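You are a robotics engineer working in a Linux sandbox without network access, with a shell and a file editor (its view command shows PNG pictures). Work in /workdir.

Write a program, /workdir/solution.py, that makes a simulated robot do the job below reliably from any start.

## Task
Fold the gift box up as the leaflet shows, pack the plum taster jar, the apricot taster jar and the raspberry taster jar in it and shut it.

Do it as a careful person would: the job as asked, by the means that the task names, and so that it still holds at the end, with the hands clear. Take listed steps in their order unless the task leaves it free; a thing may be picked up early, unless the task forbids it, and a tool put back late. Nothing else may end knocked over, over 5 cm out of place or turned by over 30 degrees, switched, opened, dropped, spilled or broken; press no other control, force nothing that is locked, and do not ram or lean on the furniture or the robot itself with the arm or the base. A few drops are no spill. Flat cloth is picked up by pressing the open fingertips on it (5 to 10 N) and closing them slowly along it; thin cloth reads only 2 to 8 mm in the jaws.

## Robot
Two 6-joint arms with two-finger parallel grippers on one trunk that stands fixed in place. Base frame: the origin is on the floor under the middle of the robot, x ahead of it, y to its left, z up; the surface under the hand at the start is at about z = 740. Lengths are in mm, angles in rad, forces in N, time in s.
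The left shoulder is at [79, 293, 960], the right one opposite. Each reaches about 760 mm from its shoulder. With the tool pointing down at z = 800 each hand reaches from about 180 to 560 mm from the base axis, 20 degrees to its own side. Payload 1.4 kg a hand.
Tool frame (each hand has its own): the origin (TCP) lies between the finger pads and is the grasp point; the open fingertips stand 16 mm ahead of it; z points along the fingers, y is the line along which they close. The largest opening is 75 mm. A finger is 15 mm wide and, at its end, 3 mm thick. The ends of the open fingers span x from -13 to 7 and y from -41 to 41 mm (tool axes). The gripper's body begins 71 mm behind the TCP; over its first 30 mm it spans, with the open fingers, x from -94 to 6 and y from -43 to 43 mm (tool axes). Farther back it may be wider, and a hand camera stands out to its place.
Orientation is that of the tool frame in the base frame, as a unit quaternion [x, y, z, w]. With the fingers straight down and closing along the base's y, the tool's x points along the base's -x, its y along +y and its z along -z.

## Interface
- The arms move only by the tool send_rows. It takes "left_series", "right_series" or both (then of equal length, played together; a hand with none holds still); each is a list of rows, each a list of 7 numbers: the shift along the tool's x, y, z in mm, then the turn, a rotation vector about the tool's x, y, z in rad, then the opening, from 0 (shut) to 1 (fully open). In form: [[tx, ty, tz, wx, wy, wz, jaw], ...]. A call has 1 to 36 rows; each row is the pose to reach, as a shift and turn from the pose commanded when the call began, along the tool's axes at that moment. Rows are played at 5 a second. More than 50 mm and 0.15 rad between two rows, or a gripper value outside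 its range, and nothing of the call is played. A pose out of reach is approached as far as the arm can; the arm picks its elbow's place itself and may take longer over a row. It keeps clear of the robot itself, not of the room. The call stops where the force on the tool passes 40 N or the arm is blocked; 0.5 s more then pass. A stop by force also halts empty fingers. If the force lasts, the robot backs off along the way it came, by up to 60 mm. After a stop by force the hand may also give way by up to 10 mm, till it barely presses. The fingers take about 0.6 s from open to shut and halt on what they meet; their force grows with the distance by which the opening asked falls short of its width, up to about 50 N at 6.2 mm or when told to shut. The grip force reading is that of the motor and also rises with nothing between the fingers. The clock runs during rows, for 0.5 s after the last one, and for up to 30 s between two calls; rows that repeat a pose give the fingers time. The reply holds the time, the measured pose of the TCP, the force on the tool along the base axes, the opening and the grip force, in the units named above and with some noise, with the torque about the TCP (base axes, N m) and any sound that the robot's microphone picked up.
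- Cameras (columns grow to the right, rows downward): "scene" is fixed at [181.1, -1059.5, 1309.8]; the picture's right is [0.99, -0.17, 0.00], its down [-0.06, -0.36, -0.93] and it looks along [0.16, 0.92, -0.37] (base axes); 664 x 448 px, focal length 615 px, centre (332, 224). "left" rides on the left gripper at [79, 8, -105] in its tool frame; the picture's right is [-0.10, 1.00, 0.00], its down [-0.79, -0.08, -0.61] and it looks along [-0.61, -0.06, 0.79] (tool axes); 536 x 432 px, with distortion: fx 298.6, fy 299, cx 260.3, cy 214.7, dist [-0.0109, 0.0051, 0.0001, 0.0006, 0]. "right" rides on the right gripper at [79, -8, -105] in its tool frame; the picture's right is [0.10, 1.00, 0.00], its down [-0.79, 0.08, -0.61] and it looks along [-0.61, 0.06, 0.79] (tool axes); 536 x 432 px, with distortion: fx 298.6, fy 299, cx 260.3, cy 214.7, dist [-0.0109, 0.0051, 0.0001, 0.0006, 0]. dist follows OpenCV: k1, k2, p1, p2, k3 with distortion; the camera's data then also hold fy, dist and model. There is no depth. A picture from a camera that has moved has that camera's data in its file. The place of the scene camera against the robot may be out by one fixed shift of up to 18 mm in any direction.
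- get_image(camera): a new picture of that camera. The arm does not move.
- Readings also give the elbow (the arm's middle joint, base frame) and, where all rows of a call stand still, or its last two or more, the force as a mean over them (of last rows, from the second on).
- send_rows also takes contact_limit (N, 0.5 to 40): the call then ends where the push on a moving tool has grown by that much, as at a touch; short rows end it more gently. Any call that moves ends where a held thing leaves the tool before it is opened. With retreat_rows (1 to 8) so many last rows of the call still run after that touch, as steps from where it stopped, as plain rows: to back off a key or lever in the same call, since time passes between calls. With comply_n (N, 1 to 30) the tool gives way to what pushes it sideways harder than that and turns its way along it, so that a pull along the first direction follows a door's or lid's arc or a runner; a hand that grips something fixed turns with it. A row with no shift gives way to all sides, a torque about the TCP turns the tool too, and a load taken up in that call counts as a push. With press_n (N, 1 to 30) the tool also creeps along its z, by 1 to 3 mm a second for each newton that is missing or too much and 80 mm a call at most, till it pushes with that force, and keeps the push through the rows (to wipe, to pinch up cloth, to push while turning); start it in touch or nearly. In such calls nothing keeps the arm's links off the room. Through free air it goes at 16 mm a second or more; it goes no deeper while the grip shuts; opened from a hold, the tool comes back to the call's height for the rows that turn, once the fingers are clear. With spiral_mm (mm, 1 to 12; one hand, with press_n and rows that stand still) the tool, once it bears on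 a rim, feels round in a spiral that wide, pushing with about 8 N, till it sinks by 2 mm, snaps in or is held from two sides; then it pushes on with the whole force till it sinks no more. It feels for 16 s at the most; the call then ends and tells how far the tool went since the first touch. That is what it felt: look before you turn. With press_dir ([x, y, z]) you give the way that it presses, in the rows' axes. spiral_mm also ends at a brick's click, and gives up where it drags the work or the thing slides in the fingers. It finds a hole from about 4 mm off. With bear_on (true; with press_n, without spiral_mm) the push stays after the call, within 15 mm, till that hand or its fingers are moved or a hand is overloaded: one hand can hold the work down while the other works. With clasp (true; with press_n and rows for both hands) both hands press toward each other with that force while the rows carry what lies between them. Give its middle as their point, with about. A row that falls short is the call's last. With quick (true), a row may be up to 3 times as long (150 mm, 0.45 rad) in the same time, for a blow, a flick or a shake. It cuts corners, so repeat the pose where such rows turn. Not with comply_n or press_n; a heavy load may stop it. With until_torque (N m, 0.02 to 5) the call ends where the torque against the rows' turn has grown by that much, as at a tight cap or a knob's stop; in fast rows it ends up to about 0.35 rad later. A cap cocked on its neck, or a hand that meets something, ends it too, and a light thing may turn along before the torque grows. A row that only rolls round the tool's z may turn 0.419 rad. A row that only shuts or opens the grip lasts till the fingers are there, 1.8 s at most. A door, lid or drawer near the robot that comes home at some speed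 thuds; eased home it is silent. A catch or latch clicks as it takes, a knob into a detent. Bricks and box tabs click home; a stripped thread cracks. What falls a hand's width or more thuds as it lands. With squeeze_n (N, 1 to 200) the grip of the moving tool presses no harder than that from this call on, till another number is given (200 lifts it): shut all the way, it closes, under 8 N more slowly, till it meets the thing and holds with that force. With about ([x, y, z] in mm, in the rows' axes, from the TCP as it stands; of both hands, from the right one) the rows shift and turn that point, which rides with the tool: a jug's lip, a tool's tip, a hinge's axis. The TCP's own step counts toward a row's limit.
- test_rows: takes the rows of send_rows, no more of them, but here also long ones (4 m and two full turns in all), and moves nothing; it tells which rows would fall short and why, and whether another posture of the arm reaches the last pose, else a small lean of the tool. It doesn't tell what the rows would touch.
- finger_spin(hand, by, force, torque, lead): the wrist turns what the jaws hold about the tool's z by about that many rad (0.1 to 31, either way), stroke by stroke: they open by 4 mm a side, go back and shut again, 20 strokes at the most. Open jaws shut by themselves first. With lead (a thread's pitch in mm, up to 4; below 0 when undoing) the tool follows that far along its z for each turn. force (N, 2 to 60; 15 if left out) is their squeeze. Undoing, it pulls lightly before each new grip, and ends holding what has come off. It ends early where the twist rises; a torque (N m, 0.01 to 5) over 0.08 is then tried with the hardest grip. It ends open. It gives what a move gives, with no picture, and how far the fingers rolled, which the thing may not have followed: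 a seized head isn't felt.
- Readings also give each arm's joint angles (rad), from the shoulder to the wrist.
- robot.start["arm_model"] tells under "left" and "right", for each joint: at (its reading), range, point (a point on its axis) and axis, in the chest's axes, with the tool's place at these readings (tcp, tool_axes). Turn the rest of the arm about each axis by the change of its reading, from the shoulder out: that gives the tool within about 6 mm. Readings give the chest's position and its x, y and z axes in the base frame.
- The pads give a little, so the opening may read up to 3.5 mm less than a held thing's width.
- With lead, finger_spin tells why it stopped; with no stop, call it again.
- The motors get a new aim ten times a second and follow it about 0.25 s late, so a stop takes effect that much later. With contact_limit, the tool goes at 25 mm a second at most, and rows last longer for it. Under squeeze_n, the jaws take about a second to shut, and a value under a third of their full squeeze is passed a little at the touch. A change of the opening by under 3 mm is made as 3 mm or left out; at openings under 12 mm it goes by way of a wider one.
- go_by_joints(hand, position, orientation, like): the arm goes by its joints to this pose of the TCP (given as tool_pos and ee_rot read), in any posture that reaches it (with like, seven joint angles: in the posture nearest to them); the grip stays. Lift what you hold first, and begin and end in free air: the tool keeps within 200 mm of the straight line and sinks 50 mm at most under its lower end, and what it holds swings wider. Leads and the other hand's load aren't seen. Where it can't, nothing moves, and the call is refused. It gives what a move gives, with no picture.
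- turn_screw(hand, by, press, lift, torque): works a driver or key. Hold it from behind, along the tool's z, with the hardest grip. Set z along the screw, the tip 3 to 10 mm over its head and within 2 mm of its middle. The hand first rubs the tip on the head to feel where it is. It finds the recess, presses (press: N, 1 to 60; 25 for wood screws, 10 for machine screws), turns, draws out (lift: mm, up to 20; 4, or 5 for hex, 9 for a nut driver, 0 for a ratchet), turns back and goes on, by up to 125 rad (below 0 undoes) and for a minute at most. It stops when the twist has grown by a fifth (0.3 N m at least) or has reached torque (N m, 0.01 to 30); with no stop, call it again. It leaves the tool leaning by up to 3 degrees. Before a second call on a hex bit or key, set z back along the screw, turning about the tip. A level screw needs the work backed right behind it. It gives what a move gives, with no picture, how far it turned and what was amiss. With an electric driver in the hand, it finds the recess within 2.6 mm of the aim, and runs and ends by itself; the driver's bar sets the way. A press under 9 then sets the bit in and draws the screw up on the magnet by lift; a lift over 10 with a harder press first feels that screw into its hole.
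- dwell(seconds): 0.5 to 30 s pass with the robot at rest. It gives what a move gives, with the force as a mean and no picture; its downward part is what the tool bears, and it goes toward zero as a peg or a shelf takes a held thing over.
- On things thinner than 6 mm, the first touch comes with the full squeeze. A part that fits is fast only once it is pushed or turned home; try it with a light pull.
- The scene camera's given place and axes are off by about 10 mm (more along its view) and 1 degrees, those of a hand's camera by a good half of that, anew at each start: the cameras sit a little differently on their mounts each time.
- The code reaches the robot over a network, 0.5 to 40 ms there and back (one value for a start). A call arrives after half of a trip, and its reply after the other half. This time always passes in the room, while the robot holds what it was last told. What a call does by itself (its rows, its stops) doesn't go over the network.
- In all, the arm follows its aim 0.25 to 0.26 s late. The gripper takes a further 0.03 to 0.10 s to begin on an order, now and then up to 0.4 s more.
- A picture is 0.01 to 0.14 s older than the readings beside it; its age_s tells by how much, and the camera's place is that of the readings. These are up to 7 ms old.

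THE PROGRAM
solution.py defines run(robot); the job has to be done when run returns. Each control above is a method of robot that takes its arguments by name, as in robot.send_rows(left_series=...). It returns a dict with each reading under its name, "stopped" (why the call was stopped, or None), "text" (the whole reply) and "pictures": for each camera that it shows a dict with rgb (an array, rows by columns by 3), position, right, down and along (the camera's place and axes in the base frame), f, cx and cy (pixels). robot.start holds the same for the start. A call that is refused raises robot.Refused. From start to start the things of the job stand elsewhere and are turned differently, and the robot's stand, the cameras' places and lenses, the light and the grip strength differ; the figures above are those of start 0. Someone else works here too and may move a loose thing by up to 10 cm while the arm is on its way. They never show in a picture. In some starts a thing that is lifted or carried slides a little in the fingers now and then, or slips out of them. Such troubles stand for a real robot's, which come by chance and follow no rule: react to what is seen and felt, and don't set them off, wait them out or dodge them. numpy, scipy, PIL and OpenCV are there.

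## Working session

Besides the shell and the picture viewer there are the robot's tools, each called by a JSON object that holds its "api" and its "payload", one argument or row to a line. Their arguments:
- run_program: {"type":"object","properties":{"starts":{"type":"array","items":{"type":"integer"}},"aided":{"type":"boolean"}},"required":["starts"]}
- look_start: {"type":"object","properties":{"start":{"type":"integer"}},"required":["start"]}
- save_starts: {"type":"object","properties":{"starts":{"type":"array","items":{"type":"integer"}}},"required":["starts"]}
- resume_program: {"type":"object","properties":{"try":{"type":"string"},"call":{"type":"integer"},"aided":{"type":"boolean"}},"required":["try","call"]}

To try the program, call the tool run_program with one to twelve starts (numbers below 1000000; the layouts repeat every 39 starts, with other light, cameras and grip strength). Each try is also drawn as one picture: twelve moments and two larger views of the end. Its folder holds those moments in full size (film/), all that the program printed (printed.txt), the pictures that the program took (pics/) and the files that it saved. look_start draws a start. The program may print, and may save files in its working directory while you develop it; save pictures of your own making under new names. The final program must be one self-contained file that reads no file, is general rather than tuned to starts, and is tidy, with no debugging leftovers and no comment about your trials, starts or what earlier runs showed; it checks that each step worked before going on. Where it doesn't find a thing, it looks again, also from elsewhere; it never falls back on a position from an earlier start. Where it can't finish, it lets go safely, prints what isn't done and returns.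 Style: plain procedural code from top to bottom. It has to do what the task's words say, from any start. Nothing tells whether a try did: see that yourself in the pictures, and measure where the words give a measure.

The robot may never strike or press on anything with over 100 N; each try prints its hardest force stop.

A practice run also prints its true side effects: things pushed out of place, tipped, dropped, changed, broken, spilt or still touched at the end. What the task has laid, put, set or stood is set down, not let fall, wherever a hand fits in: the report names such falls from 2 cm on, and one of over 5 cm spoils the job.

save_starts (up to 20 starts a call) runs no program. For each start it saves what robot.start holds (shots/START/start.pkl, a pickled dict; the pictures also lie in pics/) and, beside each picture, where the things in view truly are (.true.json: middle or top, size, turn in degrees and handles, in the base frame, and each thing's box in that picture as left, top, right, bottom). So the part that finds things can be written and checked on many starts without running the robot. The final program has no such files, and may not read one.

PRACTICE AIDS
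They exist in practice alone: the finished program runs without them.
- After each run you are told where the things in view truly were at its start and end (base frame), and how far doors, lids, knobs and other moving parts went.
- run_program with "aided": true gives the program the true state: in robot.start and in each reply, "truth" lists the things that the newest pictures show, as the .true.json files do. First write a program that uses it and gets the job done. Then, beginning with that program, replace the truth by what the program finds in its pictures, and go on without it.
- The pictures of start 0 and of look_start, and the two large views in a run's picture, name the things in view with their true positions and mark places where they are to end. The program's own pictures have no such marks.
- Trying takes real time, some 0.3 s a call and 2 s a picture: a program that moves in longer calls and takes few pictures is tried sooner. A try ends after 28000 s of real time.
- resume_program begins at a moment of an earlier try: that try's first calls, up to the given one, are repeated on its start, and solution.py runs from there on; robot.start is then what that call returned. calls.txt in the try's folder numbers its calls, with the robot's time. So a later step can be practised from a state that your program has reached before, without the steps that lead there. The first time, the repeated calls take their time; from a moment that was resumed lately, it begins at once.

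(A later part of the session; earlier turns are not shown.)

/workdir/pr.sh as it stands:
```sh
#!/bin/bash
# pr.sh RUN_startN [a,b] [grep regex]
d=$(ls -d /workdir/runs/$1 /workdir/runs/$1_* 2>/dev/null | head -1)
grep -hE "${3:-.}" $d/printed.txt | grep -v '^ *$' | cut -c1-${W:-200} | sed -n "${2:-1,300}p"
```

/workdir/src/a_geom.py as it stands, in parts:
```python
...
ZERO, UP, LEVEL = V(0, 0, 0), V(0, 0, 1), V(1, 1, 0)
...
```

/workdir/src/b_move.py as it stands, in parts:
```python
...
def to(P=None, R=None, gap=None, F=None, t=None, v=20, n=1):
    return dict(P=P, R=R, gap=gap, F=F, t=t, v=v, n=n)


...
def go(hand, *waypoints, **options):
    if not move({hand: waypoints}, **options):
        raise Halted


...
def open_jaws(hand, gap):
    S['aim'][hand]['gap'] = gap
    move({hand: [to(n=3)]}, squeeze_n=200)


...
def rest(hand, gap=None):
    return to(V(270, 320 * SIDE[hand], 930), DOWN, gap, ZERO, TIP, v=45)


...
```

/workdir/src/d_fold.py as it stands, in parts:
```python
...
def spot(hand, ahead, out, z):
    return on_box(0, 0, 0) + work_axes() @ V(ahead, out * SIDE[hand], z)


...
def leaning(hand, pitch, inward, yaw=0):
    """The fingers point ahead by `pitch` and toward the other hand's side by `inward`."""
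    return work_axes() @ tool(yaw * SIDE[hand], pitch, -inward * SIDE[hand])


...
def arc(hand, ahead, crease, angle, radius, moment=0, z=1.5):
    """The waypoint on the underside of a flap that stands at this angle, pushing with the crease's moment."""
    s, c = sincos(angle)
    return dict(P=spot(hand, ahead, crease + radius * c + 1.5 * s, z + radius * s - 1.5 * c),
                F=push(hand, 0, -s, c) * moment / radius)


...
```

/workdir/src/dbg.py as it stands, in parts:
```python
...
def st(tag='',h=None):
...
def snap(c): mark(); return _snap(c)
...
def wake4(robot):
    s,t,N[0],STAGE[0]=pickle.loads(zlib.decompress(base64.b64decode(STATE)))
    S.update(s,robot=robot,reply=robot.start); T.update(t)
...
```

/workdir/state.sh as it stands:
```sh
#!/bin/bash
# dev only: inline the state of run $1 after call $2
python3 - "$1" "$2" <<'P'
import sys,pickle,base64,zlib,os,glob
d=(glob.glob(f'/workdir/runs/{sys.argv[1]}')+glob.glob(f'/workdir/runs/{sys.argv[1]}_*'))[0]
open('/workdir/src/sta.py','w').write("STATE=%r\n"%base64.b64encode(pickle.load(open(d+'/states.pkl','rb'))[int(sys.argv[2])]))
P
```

```bash
cd /workdir; W=230 ./pr.sh 060 1,9 '!' | sed 's/tip.*STOP/STOP/'; W=170 ./pr.sh 059_start1 14,48
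```

```text
#117 ! l STOP row 1 (left hand): the force on the tool passed its limit at 40 N (th
#132 ! l STOP row 1 (left hand): the force on the tool passed its limit at 40 N (th
#144 ! r STOP row 2 (right hand): the force on the tool passed its limit at 40 N (t
#155 ! r STOP row 3 (right hand): the force on the tool passed its limit at 40 N (t
#41 === place_blank t=50 real=94
#41 goal [390 -55 0]
#41 drag [390 -55 0] [60 180 0 -80]
#41 > drag 
#43 dragged l tip[143 108 3] err[-16 15 3] op0 box=[383 -48 8]
#43 dragged r tip[20 -137 1] err[3 -3 1] op0
#44 dragged l tip[186 74 8] err[27 -19 8] op0 box=[391 -52 5]
#44 dragged r tip[21 -141 1] err[4 -7 1] op0
#45 dragged l tip[192 70 6] err[34 -23 6] op0
#45 dragged r tip[21 -139 1] err[4 -6 1] op0
#51 seen 668 de[-2.5 0 0.3] | box=[385 -51 7]
#52 drag [390 -55 0] [60 235 0 -80]
#52 > drag 
#54 dragged l tip[81 230 2] err[-15 9 2] op0 box=[389 -52 5]
#54 dragged r tip[0 -85 2] err[4 -1 2] op0
#55 dragged l tip[96 223 3] err[0 3 3] op0 box=[392 -54 2]
#55 dragged r tip[-1 -87 2] err[2 -2 2] op0
#60 seen 665 de[-3.3 -0.6 0.3] |
#61 === raise_long_walls t=86 real=166
#83 seen 670 de[-3.4 -0.7 0.3] |
#84 > prise r 
#88 shut r tip[20 -53 -1] err[-2 -7 -1] op62 box=[392 -58 2]
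#89 rolled r tip[19 -48 0] err[-3 -2 0] op57 front=39
#95 seen 663 de[-3 -0.5 0.1] | front=13
#96 > prise l 
#100 shut l tip[-13 213 0] err[-3 7 0] op59 box=[392 -53 2]
#101 rolled l tip[-13 207 1] err[-3 1 1] op54 tuck=42
#107 seen 665 de[-3.2 -0.8 0 ] | tuck=16
#108 > lift_lid l
#109 hold r tip[23 -37 -2] err[3 -2 -2] op0
#110 under l tip[-5 260 1] err[5 5 -1] op40
#111 108 l tip[-9 -4 177] err[1 -2 -1] op40 back=99 lid=10 tuck=22
#117 seen 85 de[4.4 44.8 84.1] front-6 back+57 GROSS | box=[254 -294 -30] tilt=52 back=38 lid=-0 ro=2
#121 seen 61 de[25.1 19.6 91.5] front-6 back+26 tuck+69 GROSS | tilt=51 tuck=18
#125 seen 83 de[21 13.1 103.1] front-6 back+4 lid+94 GROSS | box=[255 -294 -30] rw=2 rt=2 ri=2
```

View /workdir/runs/059_start1/film.png

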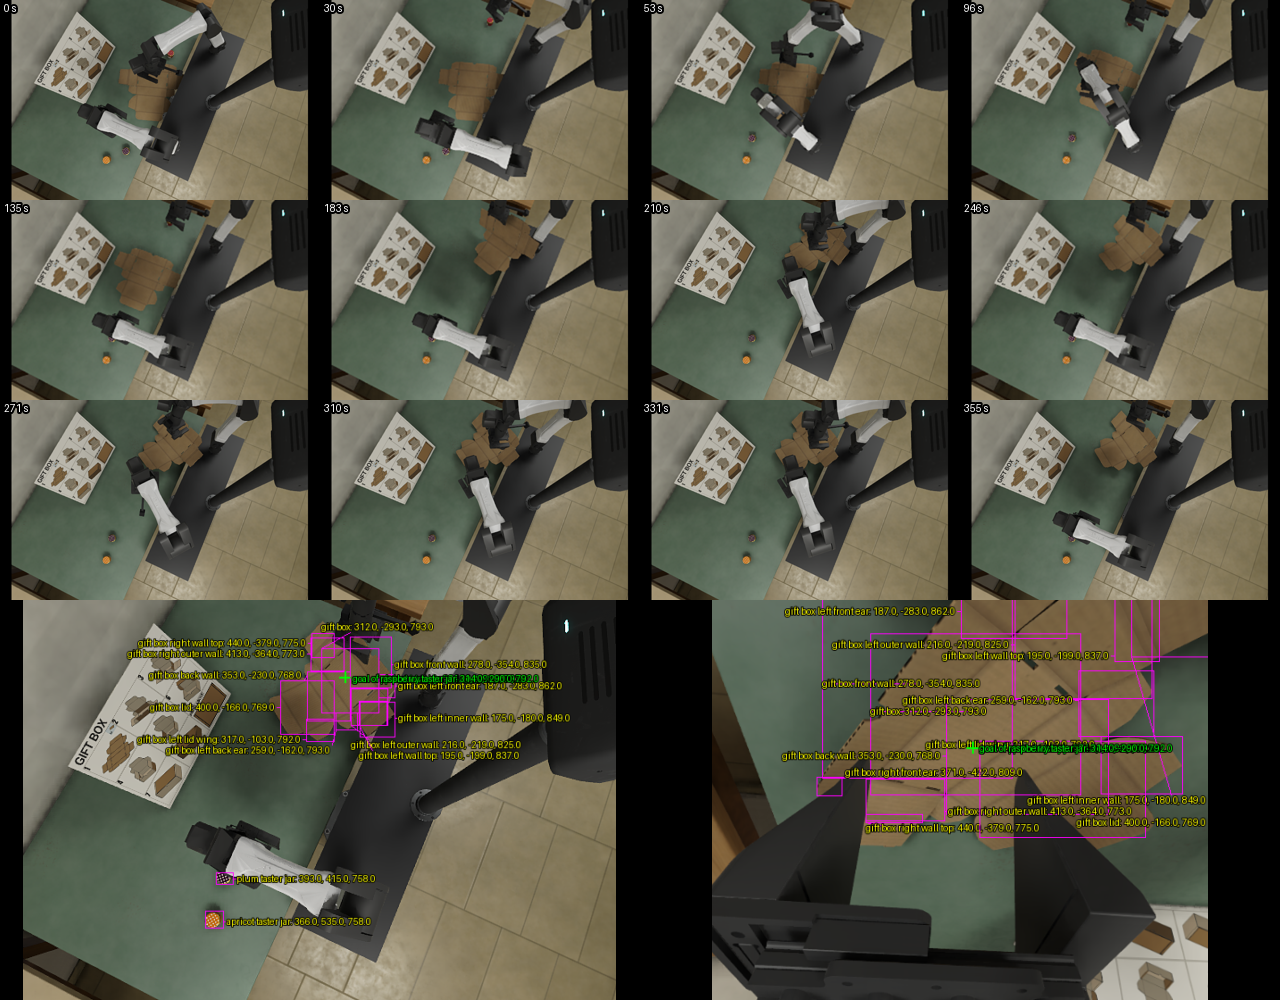

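```bash
cd /workdir; cat > src/x13.py <<'E'
def job(robot):
    wake4(robot); hand='left'; o='right'
    go(hand, to(F=ZERO), *[to(**arc(hand, -10, 54, a, r), v=40) for a, r in ((95, 187), (80, 190), (65, 195))]); st('65',hand); snap('scene'); st('')
    go(hand, *[to(**arc(hand, -10, 54, a, r), v=40) for a, r in ((60, 225), (58, 260))]); st('58',hand); snap('scene'); st('')
    go(hand, to(spot(hand, -10, 290, 200), v=40), rest(hand)); st('rest',hand); snap('scene'); st('')
    go(o, to(F=ZERO)); st('f0',o)
    go(o, to(spot(o, 20, 50, 14))); st('14',o); snap('scene'); st('')
    go(o, to(spot(o, 20, 100, 33), v=35)); st('33',o); snap('scene'); st('')
    go(o, to(spot(o, 20, 200, 70), v=35)); st('70',o); snap('scene'); st('')
    go(o, rest(o)); st('rest',o); snap('scene'); st('')
E
./state.sh 059_start1 111; ./mk2 dbg sta x13; sed -n '108,114p' runs/059_start1/calls.txt
```

```text
108 160.6 s send_rows
109 165.4 s send_rows
110 169.3 s send_rows
111 173.9 s send_rows
112 178.2 s send_rows
113 182.8 s send_rows
114 185.5 s send_rows
```

{"api": "resume_program", "payload": {
  "try": "059_start1",
  "call": 111,
  "aided": true
}}

```text
start 1: the program ran to its end; ended at 187 s after 15 calls; force stops 0; side effects: gift box is still touched; gift box front is still touched; picture: runs/061_start1/film.png
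truly, at the start (base frame, mm): gift box middle [333.0, -15.0, 741.0], turned 19.0 degrees; plum taster jar middle [287.0, 446.0, 758.0], turned 143.0 degrees; gift box inside top [332.0, -11.0, 743.0], turned 19.0 degrees; apricot taster jar middle [366.0, 535.0, 758.0], turned 147.0 degrees; raspberry taster jar middle [297.0, -209.0, 758.0], turned 153.0 degrees; gift box back wall middle [306.0, 62.0, 741.0], turned to -0.0 degrees (shut 90.0, open 0.0); gift box left back ear middle [195.0, 21.0, 741.0], turned to 0.0 degrees (shut 90.0, open 0.0); gift box left outer wall middle [214.0, -57.0, 741.0], turned to -0.0 degrees (shut 90.0, open 0.0); gift box left wall top middle [185.0, -67.0, 741.0], turned to -0.0 degrees (shut 90.0, open 0.0); gift box front wall middle [360.0, -92.0, 741.0], turned to -0.0 degrees (shut 90.0, open 0.0); gift box lid middle [280.0, 137.0, 741.0], turned to -0.0 degrees (shut 90.0, open 0.0); gift box left lid wing middle [178.0, 103.0, 741.0], turned to 0.0 degrees (shut 90.0, open 0.0); gift box left front ear middle [248.0, -130.0, 741.0], turned to -0.0 degrees (shut 90.0, open 0.0); gift box tuck flap middle [254.0, 209.0, 741.0], turned to -0.0 degrees (shut 90.0, open 0.0); gift box left inner wall middle [157.0, -77.0, 741.0], turned to -0.0 degrees (shut 90.0, open 0.0); gift box right lid wing middle [380.0, 173.0, 741.0], turned to 0.0 degrees (shut 90.0, open 0.0)
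truly, at the end (base frame, mm): gift box middle [252.0, -300.0, 905.0], turned -22.0 degrees; plum taster jar middle [393.0, 415.0, 758.0], turned 136.0 degrees; gift box inside top [252.0, -297.0, 903.0], turned -22.0 degrees; apricot taster jar middle [366.0, 535.0, 758.0], turned 147.0 degrees; raspberry taster jar middle [395.0, -419.0, 758.0], turned 111.0 degrees; gift box front wall middle [261.0, -337.0, 977.0], turned to 13.4 degrees (shut 90.0, open 0.0); gift box right front ear middle [366.0, -378.0, 940.0], turned to 0.8 degrees (shut 90.0, open 0.0); gift box right outer wall middle [363.0, -345.0, 868.0], turned to 1.0 degrees (shut 90.0, open 0.0); gift box back wall middle [254.0, -247.0, 850.0], turned to 41.8 degrees (shut 90.0, open 0.0); gift box left front ear middle [156.0, -294.0, 1011.0], turned to 0.1 degrees (shut 90.0, open 0.0); gift box left outer wall middle [140.0, -255.0, 943.0], turned to 0.2 degrees (shut 90.0, open 0.0); gift box right wall top middle [391.0, -355.0, 859.0], turned to 1.2 degrees (shut 90.0, open 0.0); gift box right back ear middle [359.0, -291.0, 815.0], turned to 0.2 degrees (shut 90.0, open 0.0); gift box left wall top middle [113.0, -244.0, 952.0], turned to 0.0 degrees (shut 90.0, open 0.0); gift box left back ear middle [149.0, -206.0, 886.0], turned to 0.3 degrees (shut 90.0, open 0.0); gift box right inner wall middle [418.0, -365.0, 850.0], turned to 0.9 degrees (shut 90.0, open 0.0)
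truly, parts that move: gift box back wall turns from 90 (shut) to 0 (open) degrees: -0 at the start, -0.1 to 98.7 on the way, 41.8 at the end; gift box left back ear turns from 90 (shut) to 0 (open) degrees: 0 at the start, 0 to 0.3 on the way, 0.3 at the end; gift box left outer wall turns from 90 (shut) to 0 (open) degrees: -0 at the start, -0 to 0.2 on the way, 0.2 at the end; gift box left wall top turns from 90 (shut) to 0 (open) degrees: -0 at the start, -0 to -0 on the way, 0 at the end; gift box front wall turns from 90 (shut) to 0 (open) degrees: -0 at the start, -0 to 38.8 on the way, 13.4 at the end; gift box lid turns from 90 (shut) to 0 (open) degrees: -0 at the start, -0 to 10.3 on the way, 0.9 at the end; gift box left lid wing turns from 90 (shut) to 0 (open) degrees: 0 at the start, 0 to 0.5 on the way, 0.5 at the end; gift box left front ear turns from 90 (shut) to 0 (open) degrees: -0 at the start, -0 to 0.1 on the way, 0.1 at the end
```

```bash
cd /workdir; W=150 ./pr.sh 061
```

```text
#112 65 l tip[-8 139 173] err[2 2 -4] op40 box=[392 -53 2] front=13 back=60 lid=3 tuck=19 pjar=[393 415 758] ajar=[366 535 758] rjar=[395 -419 758]
#113 
#114 58 l tip[-10 193 218] err[0 0 -3] op40 back=43 lid=1
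#115 
#116 rest l tip[-103 380 188] err[2 2 -2] op40
#117 
#118 f0 r tip[23 -33 4] err[3 2 4] op0 box=[393 -53 2]
#119 14 r tip[21 -49 13] err[1 1 -1] op0 box=[390 -68 3] tilt=5 ro=3
#120 
#121 33 r tip[21 -103 29] err[1 -3 -4] op0 box=[393 -122 2] tilt=9
#122 
#123 70 r tip[21 -203 69] err[1 -3 -1] op0 box=[399 -221 1] tilt=19 ro=1
#124 
#125 rest r tip[-128 -264 189] err[0 -2 -1] op0 box=[252 -300 -22] tilt=65
#126 
#126 end real=184
```

```bash
cd /workdir; ls runs/061_start1/pics runs/061_start1/film; python3 - <<'E'
import cv2,glob,numpy as np
f=sorted(glob.glob('runs/061_start1/pics/*scene.png'))[-4:]
ims=[cv2.resize(cv2.imread(x)[20:300,230:500],None,fx=1.6,fy=1.6) for x in f[1:]]
cv2.imwrite('/tmp/a.jpg',np.clip(np.hstack(ims)*1.5,0,255))
E
```

```text
runs/061_start1/film:
00_0s.png
01_20s.png
02_39s.png
03_57s.png
04_76s.png
05_96s.png
06_113s.png
07_135s.png
08_161s.png
09_177s.png
10_183s.png
11_187s.png

runs/061_start1/pics:
139_scene.json
139_scene.png
141_scene.json
141_scene.png
143_scene.json
143_scene.png
146_scene.json
146_scene.png
148_scene.json
148_scene.png
150_scene.json
150_scene.png
152_scene.json
152_scene.png[ WARN:0@0.046] global loadsave.cpp:1063 imwrite_ Unsupported depth image for selected encoder is fallbacked to CV_8U.
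```

View /workdir/runs/061_start1/film.png

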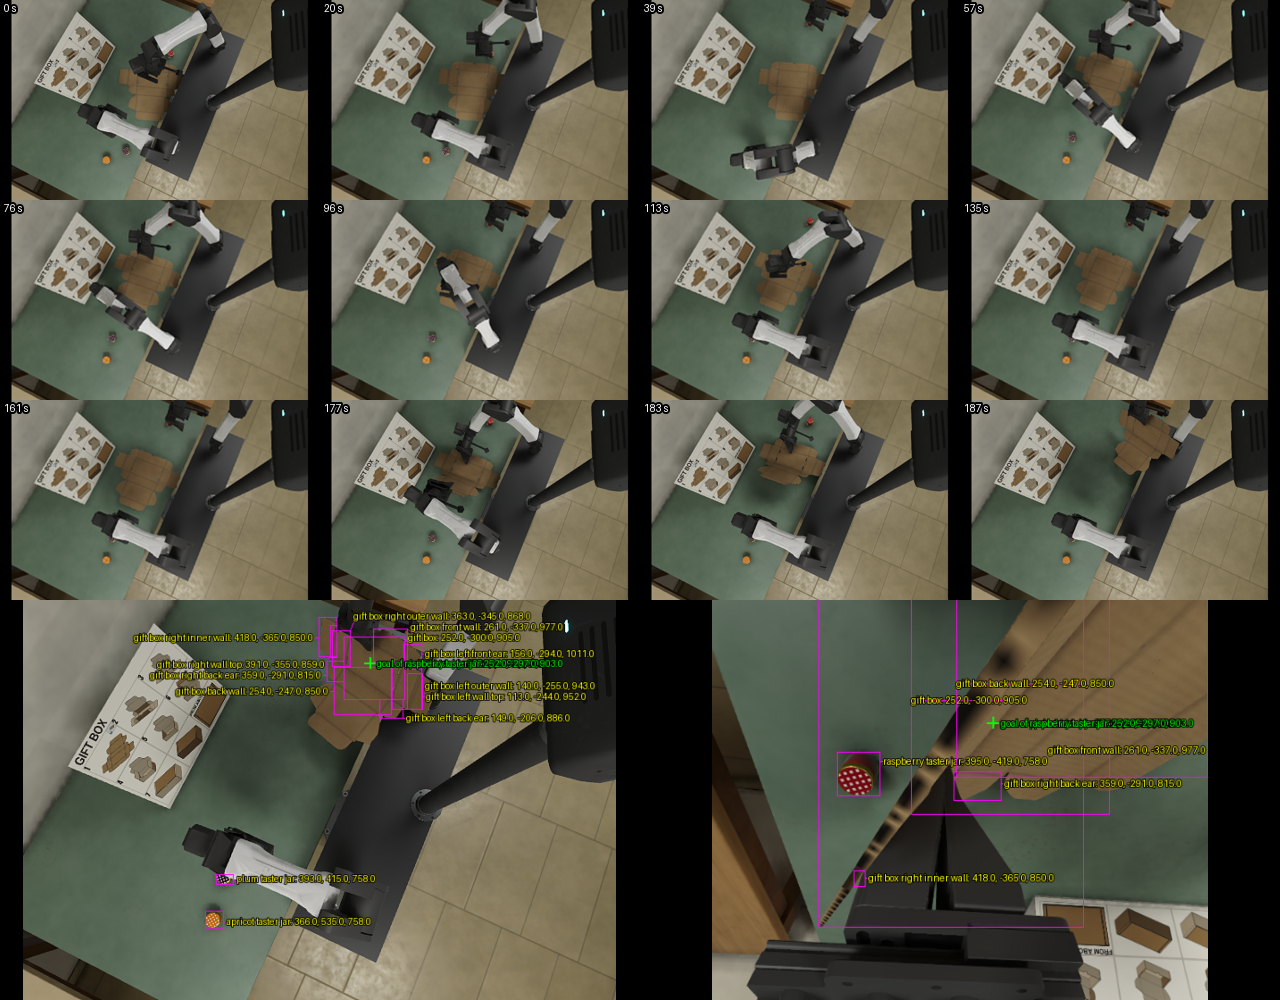

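```bash
cd /workdir; cat > src/x13.py <<'E'
def job(robot):
    wake4(robot); hand='left'; o='right'
    go(hand, to(F=ZERO), *[to(**arc(hand, -10, 54, a, r), v=40) for a, r in ((95, 187), (80, 190), (65, 195), (60, 225), (58, 260))],to(spot(hand, -10, 290, 200), v=40), rest(hand))
    snap(o)
    go(o, to(F=ZERO)); st('f0',o); snap(o)
    go(o, to(spot(o, 20, 35, 12))); st('12',o); snap(o)
    open_jaws(o,12); st('open',o); snap(o)
    go(o, to(spot(o, 20, 35, 20))); st('20',o); snap(o)
    go(o, to(spot(o, 20, 35, 6)),to(R=leaning(o,5,10))); st('upright',o); snap(o)
    go(o, to(spot(o, 20, 35, 20))); st('20',o); snap(o)
E
./mk2 dbg sta x13
```

```text
(no output)
```

{"api": "resume_program", "payload": {
  "try": "059_start1",
  "call": 111,
  "aided": true
}}

```text
start 1: the program ran to its end; ended at 186 s after 14 calls; force stops 0; side effects: none; picture: runs/062_start1/film.png
truly, at the start (base frame, mm): gift box middle [333.0, -15.0, 741.0], turned 19.0 degrees; plum taster jar middle [287.0, 446.0, 758.0], turned 143.0 degrees; gift box inside top [332.0, -11.0, 743.0], turned 19.0 degrees; apricot taster jar middle [366.0, 535.0, 758.0], turned 147.0 degrees; raspberry taster jar middle [297.0, -209.0, 758.0], turned 153.0 degrees; gift box back wall middle [306.0, 62.0, 741.0], turned to -0.0 degrees (shut 90.0, open 0.0); gift box left back ear middle [195.0, 21.0, 741.0], turned to 0.0 degrees (shut 90.0, open 0.0); gift box left outer wall middle [214.0, -57.0, 741.0], turned to -0.0 degrees (shut 90.0, open 0.0); gift box left wall top middle [185.0, -67.0, 741.0], turned to -0.0 degrees (shut 90.0, open 0.0); gift box front wall middle [360.0, -92.0, 741.0], turned to -0.0 degrees (shut 90.0, open 0.0); gift box lid middle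 [280.0, 137.0, 741.0], turned to -0.0 degrees (shut 90.0, open 0.0); gift box left lid wing middle [178.0, 103.0, 741.0], turned to 0.0 degrees (shut 90.0, open 0.0); gift box left front ear middle [248.0, -130.0, 741.0], turned to -0.0 degrees (shut 90.0, open 0.0); gift box tuck flap middle [254.0, 209.0, 741.0], turned to -0.0 degrees (shut 90.0, open 0.0); gift box left inner wall middle [157.0, -77.0, 741.0], turned to -0.0 degrees (shut 90.0, open 0.0); gift box right lid wing middle [380.0, 173.0, 741.0], turned to 0.0 degrees (shut 90.0, open 0.0)
truly, at the end (base frame, mm): gift box middle [392.0, -59.0, 741.0], turned 2.0 degrees; plum taster jar middle [393.0, 415.0, 758.0], turned 136.0 degrees; gift box inside top [392.0, -55.0, 743.0], turned 2.0 degrees; apricot taster jar middle [366.0, 535.0, 758.0], turned 147.0 degrees; raspberry taster jar middle [395.0, -419.0, 758.0], turned 111.0 degrees; gift box front wall middle [395.0, -139.0, 748.0], turned to 13.4 degrees (shut 90.0, open 0.0); gift box back wall middle [389.0, 16.0, 760.0], turned to 41.9 degrees (shut 90.0, open 0.0); gift box right front ear middle [513.0, -133.0, 748.0], turned to 1.3 degrees (shut 90.0, open 0.0); gift box right outer wall middle [518.0, -54.0, 742.0], turned to 0.7 degrees (shut 90.0, open 0.0); gift box left front ear middle [276.0, -143.0, 748.0], turned to 0.1 degrees (shut 90.0, open 0.0); gift box left outer wall middle [266.0, -63.0, 742.0], turned to 0.1 degrees (shut 90.0, open 0.0); gift box right wall top middle [548.0, -53.0, 742.0], turned to 1.1 degrees (shut 90.0, open 0.0); gift box right back ear middle [507.0, 19.0, 759.0], turned to 0.3 degrees (shut 90.0, open 0.0); gift box left back ear middle [270.0, 10.0, 759.0], turned to 0.3 degrees (shut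 90.0, open 0.0); gift box lid middle [387.0, 75.0, 814.0], turned to 0.6 degrees (shut 90.0, open 0.0); gift box left wall top middle [235.0, -65.0, 742.0], turned to -0.0 degrees (shut 90.0, open 0.0)
truly, parts that move: gift box back wall turns from 90 (shut) to 0 (open) degrees: -0 at the start, -0 to 98.7 on the way, 41.9 at the end; gift box left back ear turns from 90 (shut) to 0 (open) degrees: 0 at the start, 0 to 0.3 on the way, 0.3 at the end; gift box left outer wall turns from 90 (shut) to 0 (open) degrees: -0 at the start, -0.1 to 0.1 on the way, 0.1 at the end; gift box left wall top turns from 90 (shut) to 0 (open) degrees: -0 at the start, -0 to -0 on the way, -0 at the end; gift box front wall turns from 90 (shut) to 0 (open) degrees: -0 at the start, -0 to 13.4 on the way, 13.4 at the end; gift box lid turns from 90 (shut) to 0 (open) degrees: -0 at the start, -0 to 10.3 on the way, 0.6 at the end; gift box left lid wing turns from 90 (shut) to 0 (open) degrees: 0 at the start, 0 to 0.5 on the way, 0.5 at the end; gift box left front ear turns from 90 (shut) to 0 (open) degrees: -0 at the start, -0 to 0.1 on the way, 0.1 at the end
```

```bash
cd /workdir; W=150 ./pr.sh 062 1,30 ' tip'; python3 - <<'E'
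import cv2,glob,numpy as np
f=sorted(glob.glob('runs/062_start1/pics/*right.png'))[-7:]
ims=[cv2.resize(np.uint8(np.clip(cv2.imread(x)[130:230,200:340]*2.,0,255)),None,fx=2.5,fy=2.5,interpolation=cv2.INTER_CUBIC) for x in f]
ims.append(ims[0]*0)
cv2.imwrite('/tmp/a.jpg',np.vstack([np.hstack(ims[:4]),np.hstack(ims[4:])]))
E
```

```text
#114 f0 r tip[23 -34 3] err[3 1 3] op0 box=[393 -53 2] front=13 back=43 lid=10 tuck=22 pjar=[393 415 758] ajar=[366 535 758] rjar=[395 -419 758]
#116 12 r tip[20 -34 12] err[0 1 0] op0 box=[389 -54 2] tilt=5 ro=3
#118 open r tip[21 -34 12] err[1 1 0] op12 box=[391 -58 2] tilt=3
#120 20 r tip[19 -34 19] err[-1 1 -1] op12 box=[389 -58 2] tilt=6 rfe=2
#122 upright r tip[20 -35 6] err[0 0 0] op12 box=[392 -59 2] tilt=0 lid=1 ro=1
#124 20 r tip[17 -37 16] err[-3 -2 -4] op12
```

View /tmp/a.jpg

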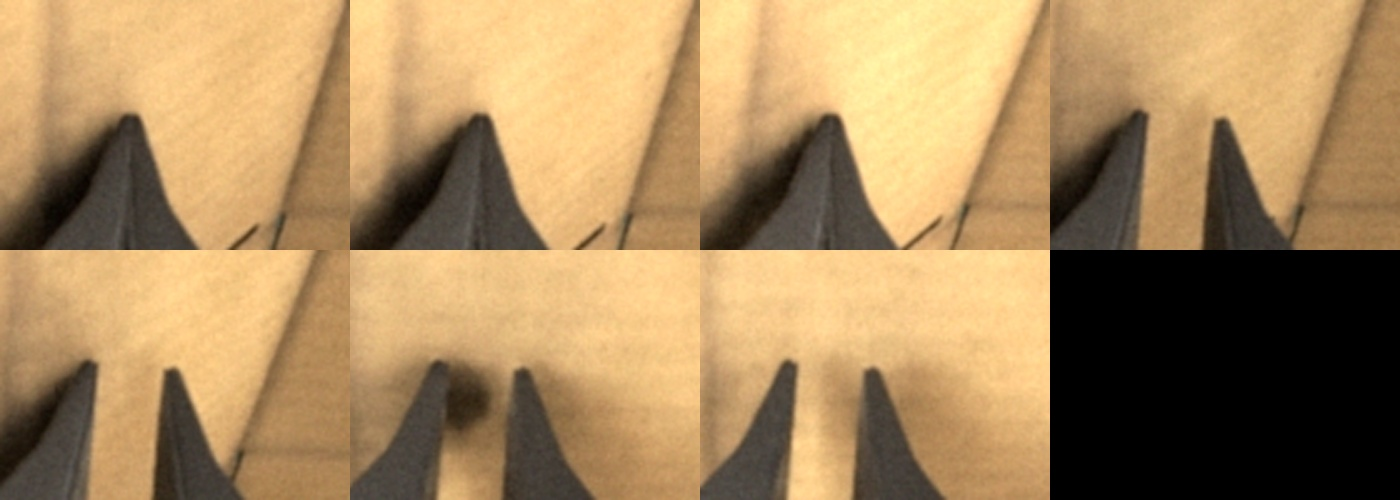

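```bash
cd /workdir; W=150 ./pr.sh 059_start0 8,15;  W=150 ./pr.sh 059_start1 8,13; echo; W=150 ./pr.sh 059_start19 7,14; echo; W=160 ./pr.sh 059_start19 | tail -9; echo; W=160 ./pr.sh 059_start22 | grep -A8 "> fold_front"
```

```text
#27 jars [445 -265]e6 [380 305]e5 [390 420]e3 ajar=[393 420 758]
#30 jar [384 302 740] [380 305 740]
#32 picked l tip[-330 33 34] err[1 -2 -1] op42 pjar=[382 302 759]
#33 ! l tip[-364 64 87] err[0 0 0] op0 pjar=[380 281 758] STOP row 7 (left hand): the held thing left the tool; the commanded pose i
#33 carried l tip[-364 64 87] err[0 0 0] op0 STOP row 7 (left hand): the held thing left the tool; the commanded pose i
#40 jars [445 -265]e6 [375 285]e6 [390 420]e3
#43 jar [380 283 740] [375 285 740]
#45 picked l tip[-311 30 32] err[0 -3 -3] op42 pjar=[380 283 759]
#27 jars [390 -420]e5 [370 540]e6 [285 455]e9 rjar=[395 -419 758]
#30 jar [286 452 740] [285 455 740]
#32 picked l tip[109 456 33] err[-2 0 -2] op42 pjar=[286 446 759]
#33 ! l tip[194 401 52] err[0 0 0] op0 pjar=[391 416 758] STOP row 9 (left hand): the held thing left the tool; the commanded pose i
#33 carried l tip[194 401 52] err[0 0 0] op0 STOP row 9 (left hand): the held thing left the tool; the commanded pose i
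#40 jars [390 -420]e5 [370 540]e6 [390 420]e6 pjar=[393 415 758]

#20 carried l tip[-244 -99 33] err[-1 -3 0] op42 pjar=[436 416 759]
#27 jars [530 -190]e3 [435 420]e4 [630 385]e7 pjar=[436 416 758]
#30 jar [518 -205 740] [530 -190 740] rjar=[514 -216 759]
#32 picked r tip[340 139 36] err[-3 4 1] op0 rjar=[497 -242 758]
#38 jars [495 -245]e4 [435 425]e9 [630 385]e7
#41 jar [497 -239 740] [495 -245 740]
#43 picked r tip[381 121 33] err[0 -2 -2] op42 rjar=[497 -241 759]
#44 carried r tip[560 163 33] err[3 -2 0] op42 rjar=[492 -425 758]

#251 > fold_front_wall l
#252 hold r tip[0 7 -1] err[5 0 -1] op0
#253 under l tip[24 -100 -1] err[-2 0 -3] op40 box=[405 -26 179] front=12
#255 140 l tip[32 -27 2] err[6 -10 -22] op20 box=[409 -73 -168] front=38 back=84
#256 alone l tip[35 -28 -1] err[9 -10 -25] op20 box=[409 -74 -167] tilt=6
#257 pressed l tip[32 -24 6] err[6 -10 -19] op22 box=[405 -82 -169] tilt=2 front=50
#264 seen 423 de[-2.7 -2.1 0.6] front+5 rfe-10 rbe+6 GROSS | box=[404 -85 -170] tilt=0 back=82
Not done: raising the front and back walls, turning the box, folding the ears in, rolling the side walls over, packing the jars, folding the lid's wings, shutti
#265 end real=728

#154 > fold_front_wall r
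#155 hold l tip[1 7 -1] err[-4 0 -1] op0
#156 under r tip[-28 -99 2] err[-2 1 1] op40
#157 140 r tip[-16 -25 26] err[10 -8 2] op20 front=141 lfe=-12 rfe=-12
#158 alone r tip[-17 -21 25] err[9 -4 0] op20 box=[357 -48 -1] front=143 back=84 lfe=-16 rfe=-16
#159 pressed r tip[-19 -17 20] err[7 -3 -4] op20 front=149 lfe=-28 rfe=-28
#165 seen 608 de[2.7 -1.8 0 ] | box=[351 -31 -4] front=87 lfe=-11 rfe=-11
#166 === turn_box t=303 real=505
#166 > carry_box l 
```

```bash
cd /workdir; for s in 4 7; do W=170 ./pr.sh 059_start$s | grep -A60 "=== fold_wings" | cut -c1-150; done
```

```text
#346 === fold_wings t=670 real=1025
#346 > fold_wing_held r
#347 hold l tip[-43 -21 40] err[-3 0 3] op0 ajar=[410 8 761]
#348 50 r tip[113 28 96] err[0 -1 -4] op0 back=91 lid=5 rw=40 ajar=[412 7 761]
#349 wing r tip[57 58 103] err[4 8 5] op0 back=87 lid=-7 rw=172
#355 seen 808 de[0.4 3.7 -0.7] | back=89 lid=-1 rw=90 ajar=[413 7 761] rjar=[411 -64 761]
#356 > fold_wing_held l
#357 hold r tip[43 -24 37] err[3 -3 0] op0 rjar=[411 -65 762]t2
#358 50 l tip[-113 29 97] err[0 0 -2] op0 back=91 lid=5 lw=37 rjar=[411 -65 762]t1
#359 wing l tip[-56 57 104] err[-2 6 5] op0 back=88 lid=-6 lw=172 rjar=[412 -65 762]t1
#365 seen 795 de[0.5 3.5 -0.6] | lid=-1 lw=90 rjar=[412 -65 761]
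#366 === shut_box t=728 real=1091
#366 > crease_tuck r
#368 pinch r tip[31 53 184] err[1 0 -3] op2 box=[441 -28 -87] tuck=16 pjar=[455 -29 761] ajar=[414 6 761] rjar=[413 -66 761]
#369 folded r tip[29 36 163] err[-1 -2 -2] op2 box=[442 -28 -87] tuck=83 pjar=[456 -29 761] ajar=[415 7 761] rjar=[414 -66 761]
#376 seen 810 de[-0.3 3.1 -0.4] | box=[441 -27 -87] tuck=41 pjar=[455 -29 761] ajar=[413 7 761] rjar=[413 -65 761]
#377 > shut_lid r
#379 110 0.1 r tip[39 12 126] err[9 6 -17] op69 rt=92 pjar=[456 -29 761] ajar=[414 7 761] rjar=[414 -65 761]
#380 v 2.0 r tip[37 18 124] err[7 7 -12] op41 box=[443 -26 -88] pjar=[457 -28 761] ajar=[416 8 761] rjar=[415 -64 761]
#381 26 19 r66 m200 4.7 r tip[36 32 119] err[6 7 2] op42 back=90 lid=1 tuck=44
#382 31 23 r66 m236 4.9 r tip[36 28 118] err[6 9 4] op42 lid=3
#383 35 27 r67 m284 4.6 r tip[35 24 116] err[5 8 4] op42 lid=6 tuck=46
#384 39 32 r67 m333 5.0 r tip[35 19 113] err[5 7 5] op42 box=[442 -26 -88] lid=9 pjar=[456 -28 761] ajar=[415 8 761] rjar=[414 -64 761]
#385 44 36 r67 m376 5.9 r tip[35 14 111] err[5 6 6] op42 lid=14
#386 48 43 r69 m418 5.5 r tip[34 7 107] err[4 3 6] op42 box=[439 -25 -87] lid=18 pjar=[454 -28 761] ajar=[413 9 761] rjar=[413 -64 761]
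#387 55 48 r70 m420 5.7 r tip[33 2 103] err[3 2 8] op42 lid=24 rjar=[412 -64 761]
#388 60 54 r70 m420 6.1 r tip[33 -3 97] err[3 2 8] op42 lid=30
#389 66 60 r70 m420 5.8 r tip[33 -7 92] err[3 1 8] op42 lid=36
#390 72 66 r71 m420 7.1 r tip[32 -11 85] err[2 -1 8] op42 lid=41 pjar=[454 -27 761] rjar=[413 -64 761]
#391 77 73 r70 m420 15.5 r tip[29 -13 77] err[-1 -2 6] op43 box=[440 -23 -87] lid=48 pjar=[455 -25 761] ajar=[413 11 761] rjar=[414 -61 761]
#392 ! r tip[29 -2 89] err[0 0 0] op40 box=[444 -19 -87] lid=44 tuck=48 pjar=[458 -22 761] ajar=[416 15 761] rjar=[417 -59 761] STOP row 2 (right hand
#392 HALT STOP row 2 (right hand): the arm was blocked; the commanded pose is now th
#402 seen 963 de[0.4 3.5 -0.4] | box=[430 -27 -94] lid=23 tuck=40 pjar=[445 -32 761] ajar=[407 10 761] rjar=[399 -63 761]
Not done: shutting the lid
#403 end real=1153
#369 === fold_wings t=702 real=1037
#369 > fold_wing_held r
#370 hold l tip[-43 -24 40] err[-3 -3 3] op0 ajar=[398 9 761]
#371 50 r tip[113 28 96] err[0 -1 -3] op0 back=91 lid=5 rw=39 ajar=[399 9 761]
#372 wing r tip[57 55 102] err[3 4 3] op0 back=88 lid=-5 rw=172 ajar=[400 9 761] rjar=[404 -68 761]
#378 seen 853 de[0.7 -2.5 -0.1] rt+5 ri-4 | lid=-1 rw=85 ajar=[401 9 761] rjar=[404 -69 761]
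#379 > fold_wing_held l
#380 hold r tip[39 -29 36] err[-1 -8 -1] op0 rjar=[406 -68 761]
#381 50 l tip[-114 29 99] err[0 0 0] op0 front=90 back=91 lw=40
#382 wing l tip[-58 58 102] err[-5 7 4] op0 back=88 lid=-6 lw=172 rjar=[407 -68 761]
#388 seen 837 de[0.7 -2.3 0 ] rt+5 ri-4 | lid=-1 lw=90 rjar=[407 -67 761]
#389 === shut_box t=760 real=1102
#389 > crease_tuck r
#391 pinch r tip[31 50 181] err[1 -2 -6] op2 box=[429 -29 -85] pjar=[441 -31 762] ajar=[401 8 762] rjar=[408 -68 762]
#392 folded r tip[29 35 161] err[-1 -4 -4] op2 box=[429 -28 -85] tuck=82 pjar=[441 -31 761] ajar=[401 8 761] rjar=[408 -68 761]
#399 seen 877 de[0.5 -2.1 -0.1] rt+5 ri-4 | box=[428 -29 -85] back=90 lid=1 tuck=41 pjar=[440 -31 761] ajar=[400 8 761]
#400 > shut_lid r
#402 110 2.3 r tip[32 -9 156] err[2 -16 12] op69 box=[418 -27 -89] lid=21 tuck=70 pjar=[430 -30 761] ajar=[393 12 761] rjar=[395 -65 761]
#403 v 1.6 r tip[29 -1 146] err[-1 -13 10] op41 box=[441 -22 -84] lid=33 tuck=60 pjar=[453 -24 761] ajar=[412 15 761] rjar=[421 -62 761]
#404 34 43 r90 m200 0.0 r tip[28 -7 122] err[-2 -9 -11] op41 lid=51 tuck=48 rw=88
#405 55 58 r95 m114 0.1 r tip[31 -27 107] err[1 -5 -3] op41 box=[442 -22 -84] lid=62 pjar=[454 -24 761]
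#406 70 73 r96 m74 0.1 r tip[30 -38 85] err[0 -5 -3] op41 box=[443 -22 -84] lid=74 pjar=[455 -24 761]
#407 80 83 r97 m60 0.0 r tip[30 -43 69] err[0 -5 -3] op41 lid=83
#408 opened 0.1 r tip[32 -21 70] err[2 -11 -9] op60 box=[444 -22 -84] tuck=41 pjar=[456 -24 761] rjar=[422 -62 761]
#409 shut r tip[30 -24 60] err[0 -9 3] op60 lid=88 tuck=20
#414 seen 869 de[0.2 -2.9 -0.1] rw-3 rt+5 ri-5 | lid=52 tuck=31 pjar=[455 -24 761] rjar=[421 -62 761]
Not done: shutting the lid
#415 end real=1153
```

```bash
cd /workdir; cat dev/opt.py; sed -n '40,80p' dev/clr.py
```

```text
"""static two-hand checks. import via exec"""
import numpy as np,pickle,itertools
G={}
for f in ['a_geom','b_move','d_fold']: exec(open(f'/workdir/src/{f}.py').read(),G)
H={}
for f in ['base','arm','geo']: exec(open(f'/workdir/dev/{f}.py').read(),H)
globals().update({k:v for k,v in G.items() if not k.startswith('__')}); first_belief()
def cmd(h,P,R,F=ZERO,t=TIP,gap=0,**k):
    q=step_joints(h,dict(P=P,R=R,t=t)); m0=min((q-Q_MIN).min(),(Q_MAX-q).min())
    qc=q+jacobian(h,q,P).T@F/1000/STIFFNESS; m=min(m0,(qc-Q_MIN).min(),(Q_MAX-qc).min())
    return m,(*chain(h,np.clip(qc,Q_MIN,Q_MAX))[:2],gap/75)
def one(h,*a,**k):
    m,c=cmd(h,*a,**k); return m,H['bodygap'](h,*c),c
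def two(cl,cr): return H['armgap'](cl,cr)[0]

exec(open('/workdir/dev/clr.py').read())
        if d[k]<lim: out[n]=(round(float(d[k]),1),str(PARTS[k]))
    k=c[:,2].argmin()
    if c[k,2]<lim: out['table']=(round(float(c[k,2]),1),str(PARTS[k]))
    return out
def sh(n): return ''.join(w[0] for w in n.split()) if ' ' in n else n
def txt(o): return ' '.join(f"{sh(n)}:{p}{d:.0f}" for n,(d,p) in o.items())
def draw(items,ang=None,name='/tmp/a.png',k=1.3):
    """items: list of (P,R,gap,t[,ang]); views along box y, box x, and from above"""
    rows=[]
    for it in items:
        a=G['S']['x'][G['FOLDS']].copy()
        for kk,v in {**(ang or {}),**(it[4] if len(it)>4 else {})}.items():
            for i,n in enumerate(G['CREASES']):
                if n==kk or n.split(' ',1)[-1]==kk: a[i]=v
        c=G['in_box'](cloud(it[0]-it[1]@it[3],it[1],it[2])); ims=[]
        for i,j,o in ((0,2,(200,300)),(1,2,(200,300)),(0,1,(200,190))):
            im=np.full((320,400,3),255,np.uint8); f=lambda P:np.round(np.c_[P[:,i]*k*.7+o[0],o[1]-P[:,j]*k*.7]).astype(np.int32)
            for n,(M,s) in G['folded'](a).items(): cv2.polylines(im,[f((G['OUTLINES'][n]+[0,0,1.5])@M.T+s)],False,(0,90,180),1,cv2.LINE_AA)
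            for u in f(c): cv2.circle(im,tuple(u.tolist()),1,(40,40,40),-1)
            ims.append(im)
        rows.append(np.hstack(ims))
    cv2.imwrite(name,np.vstack(rows))
```

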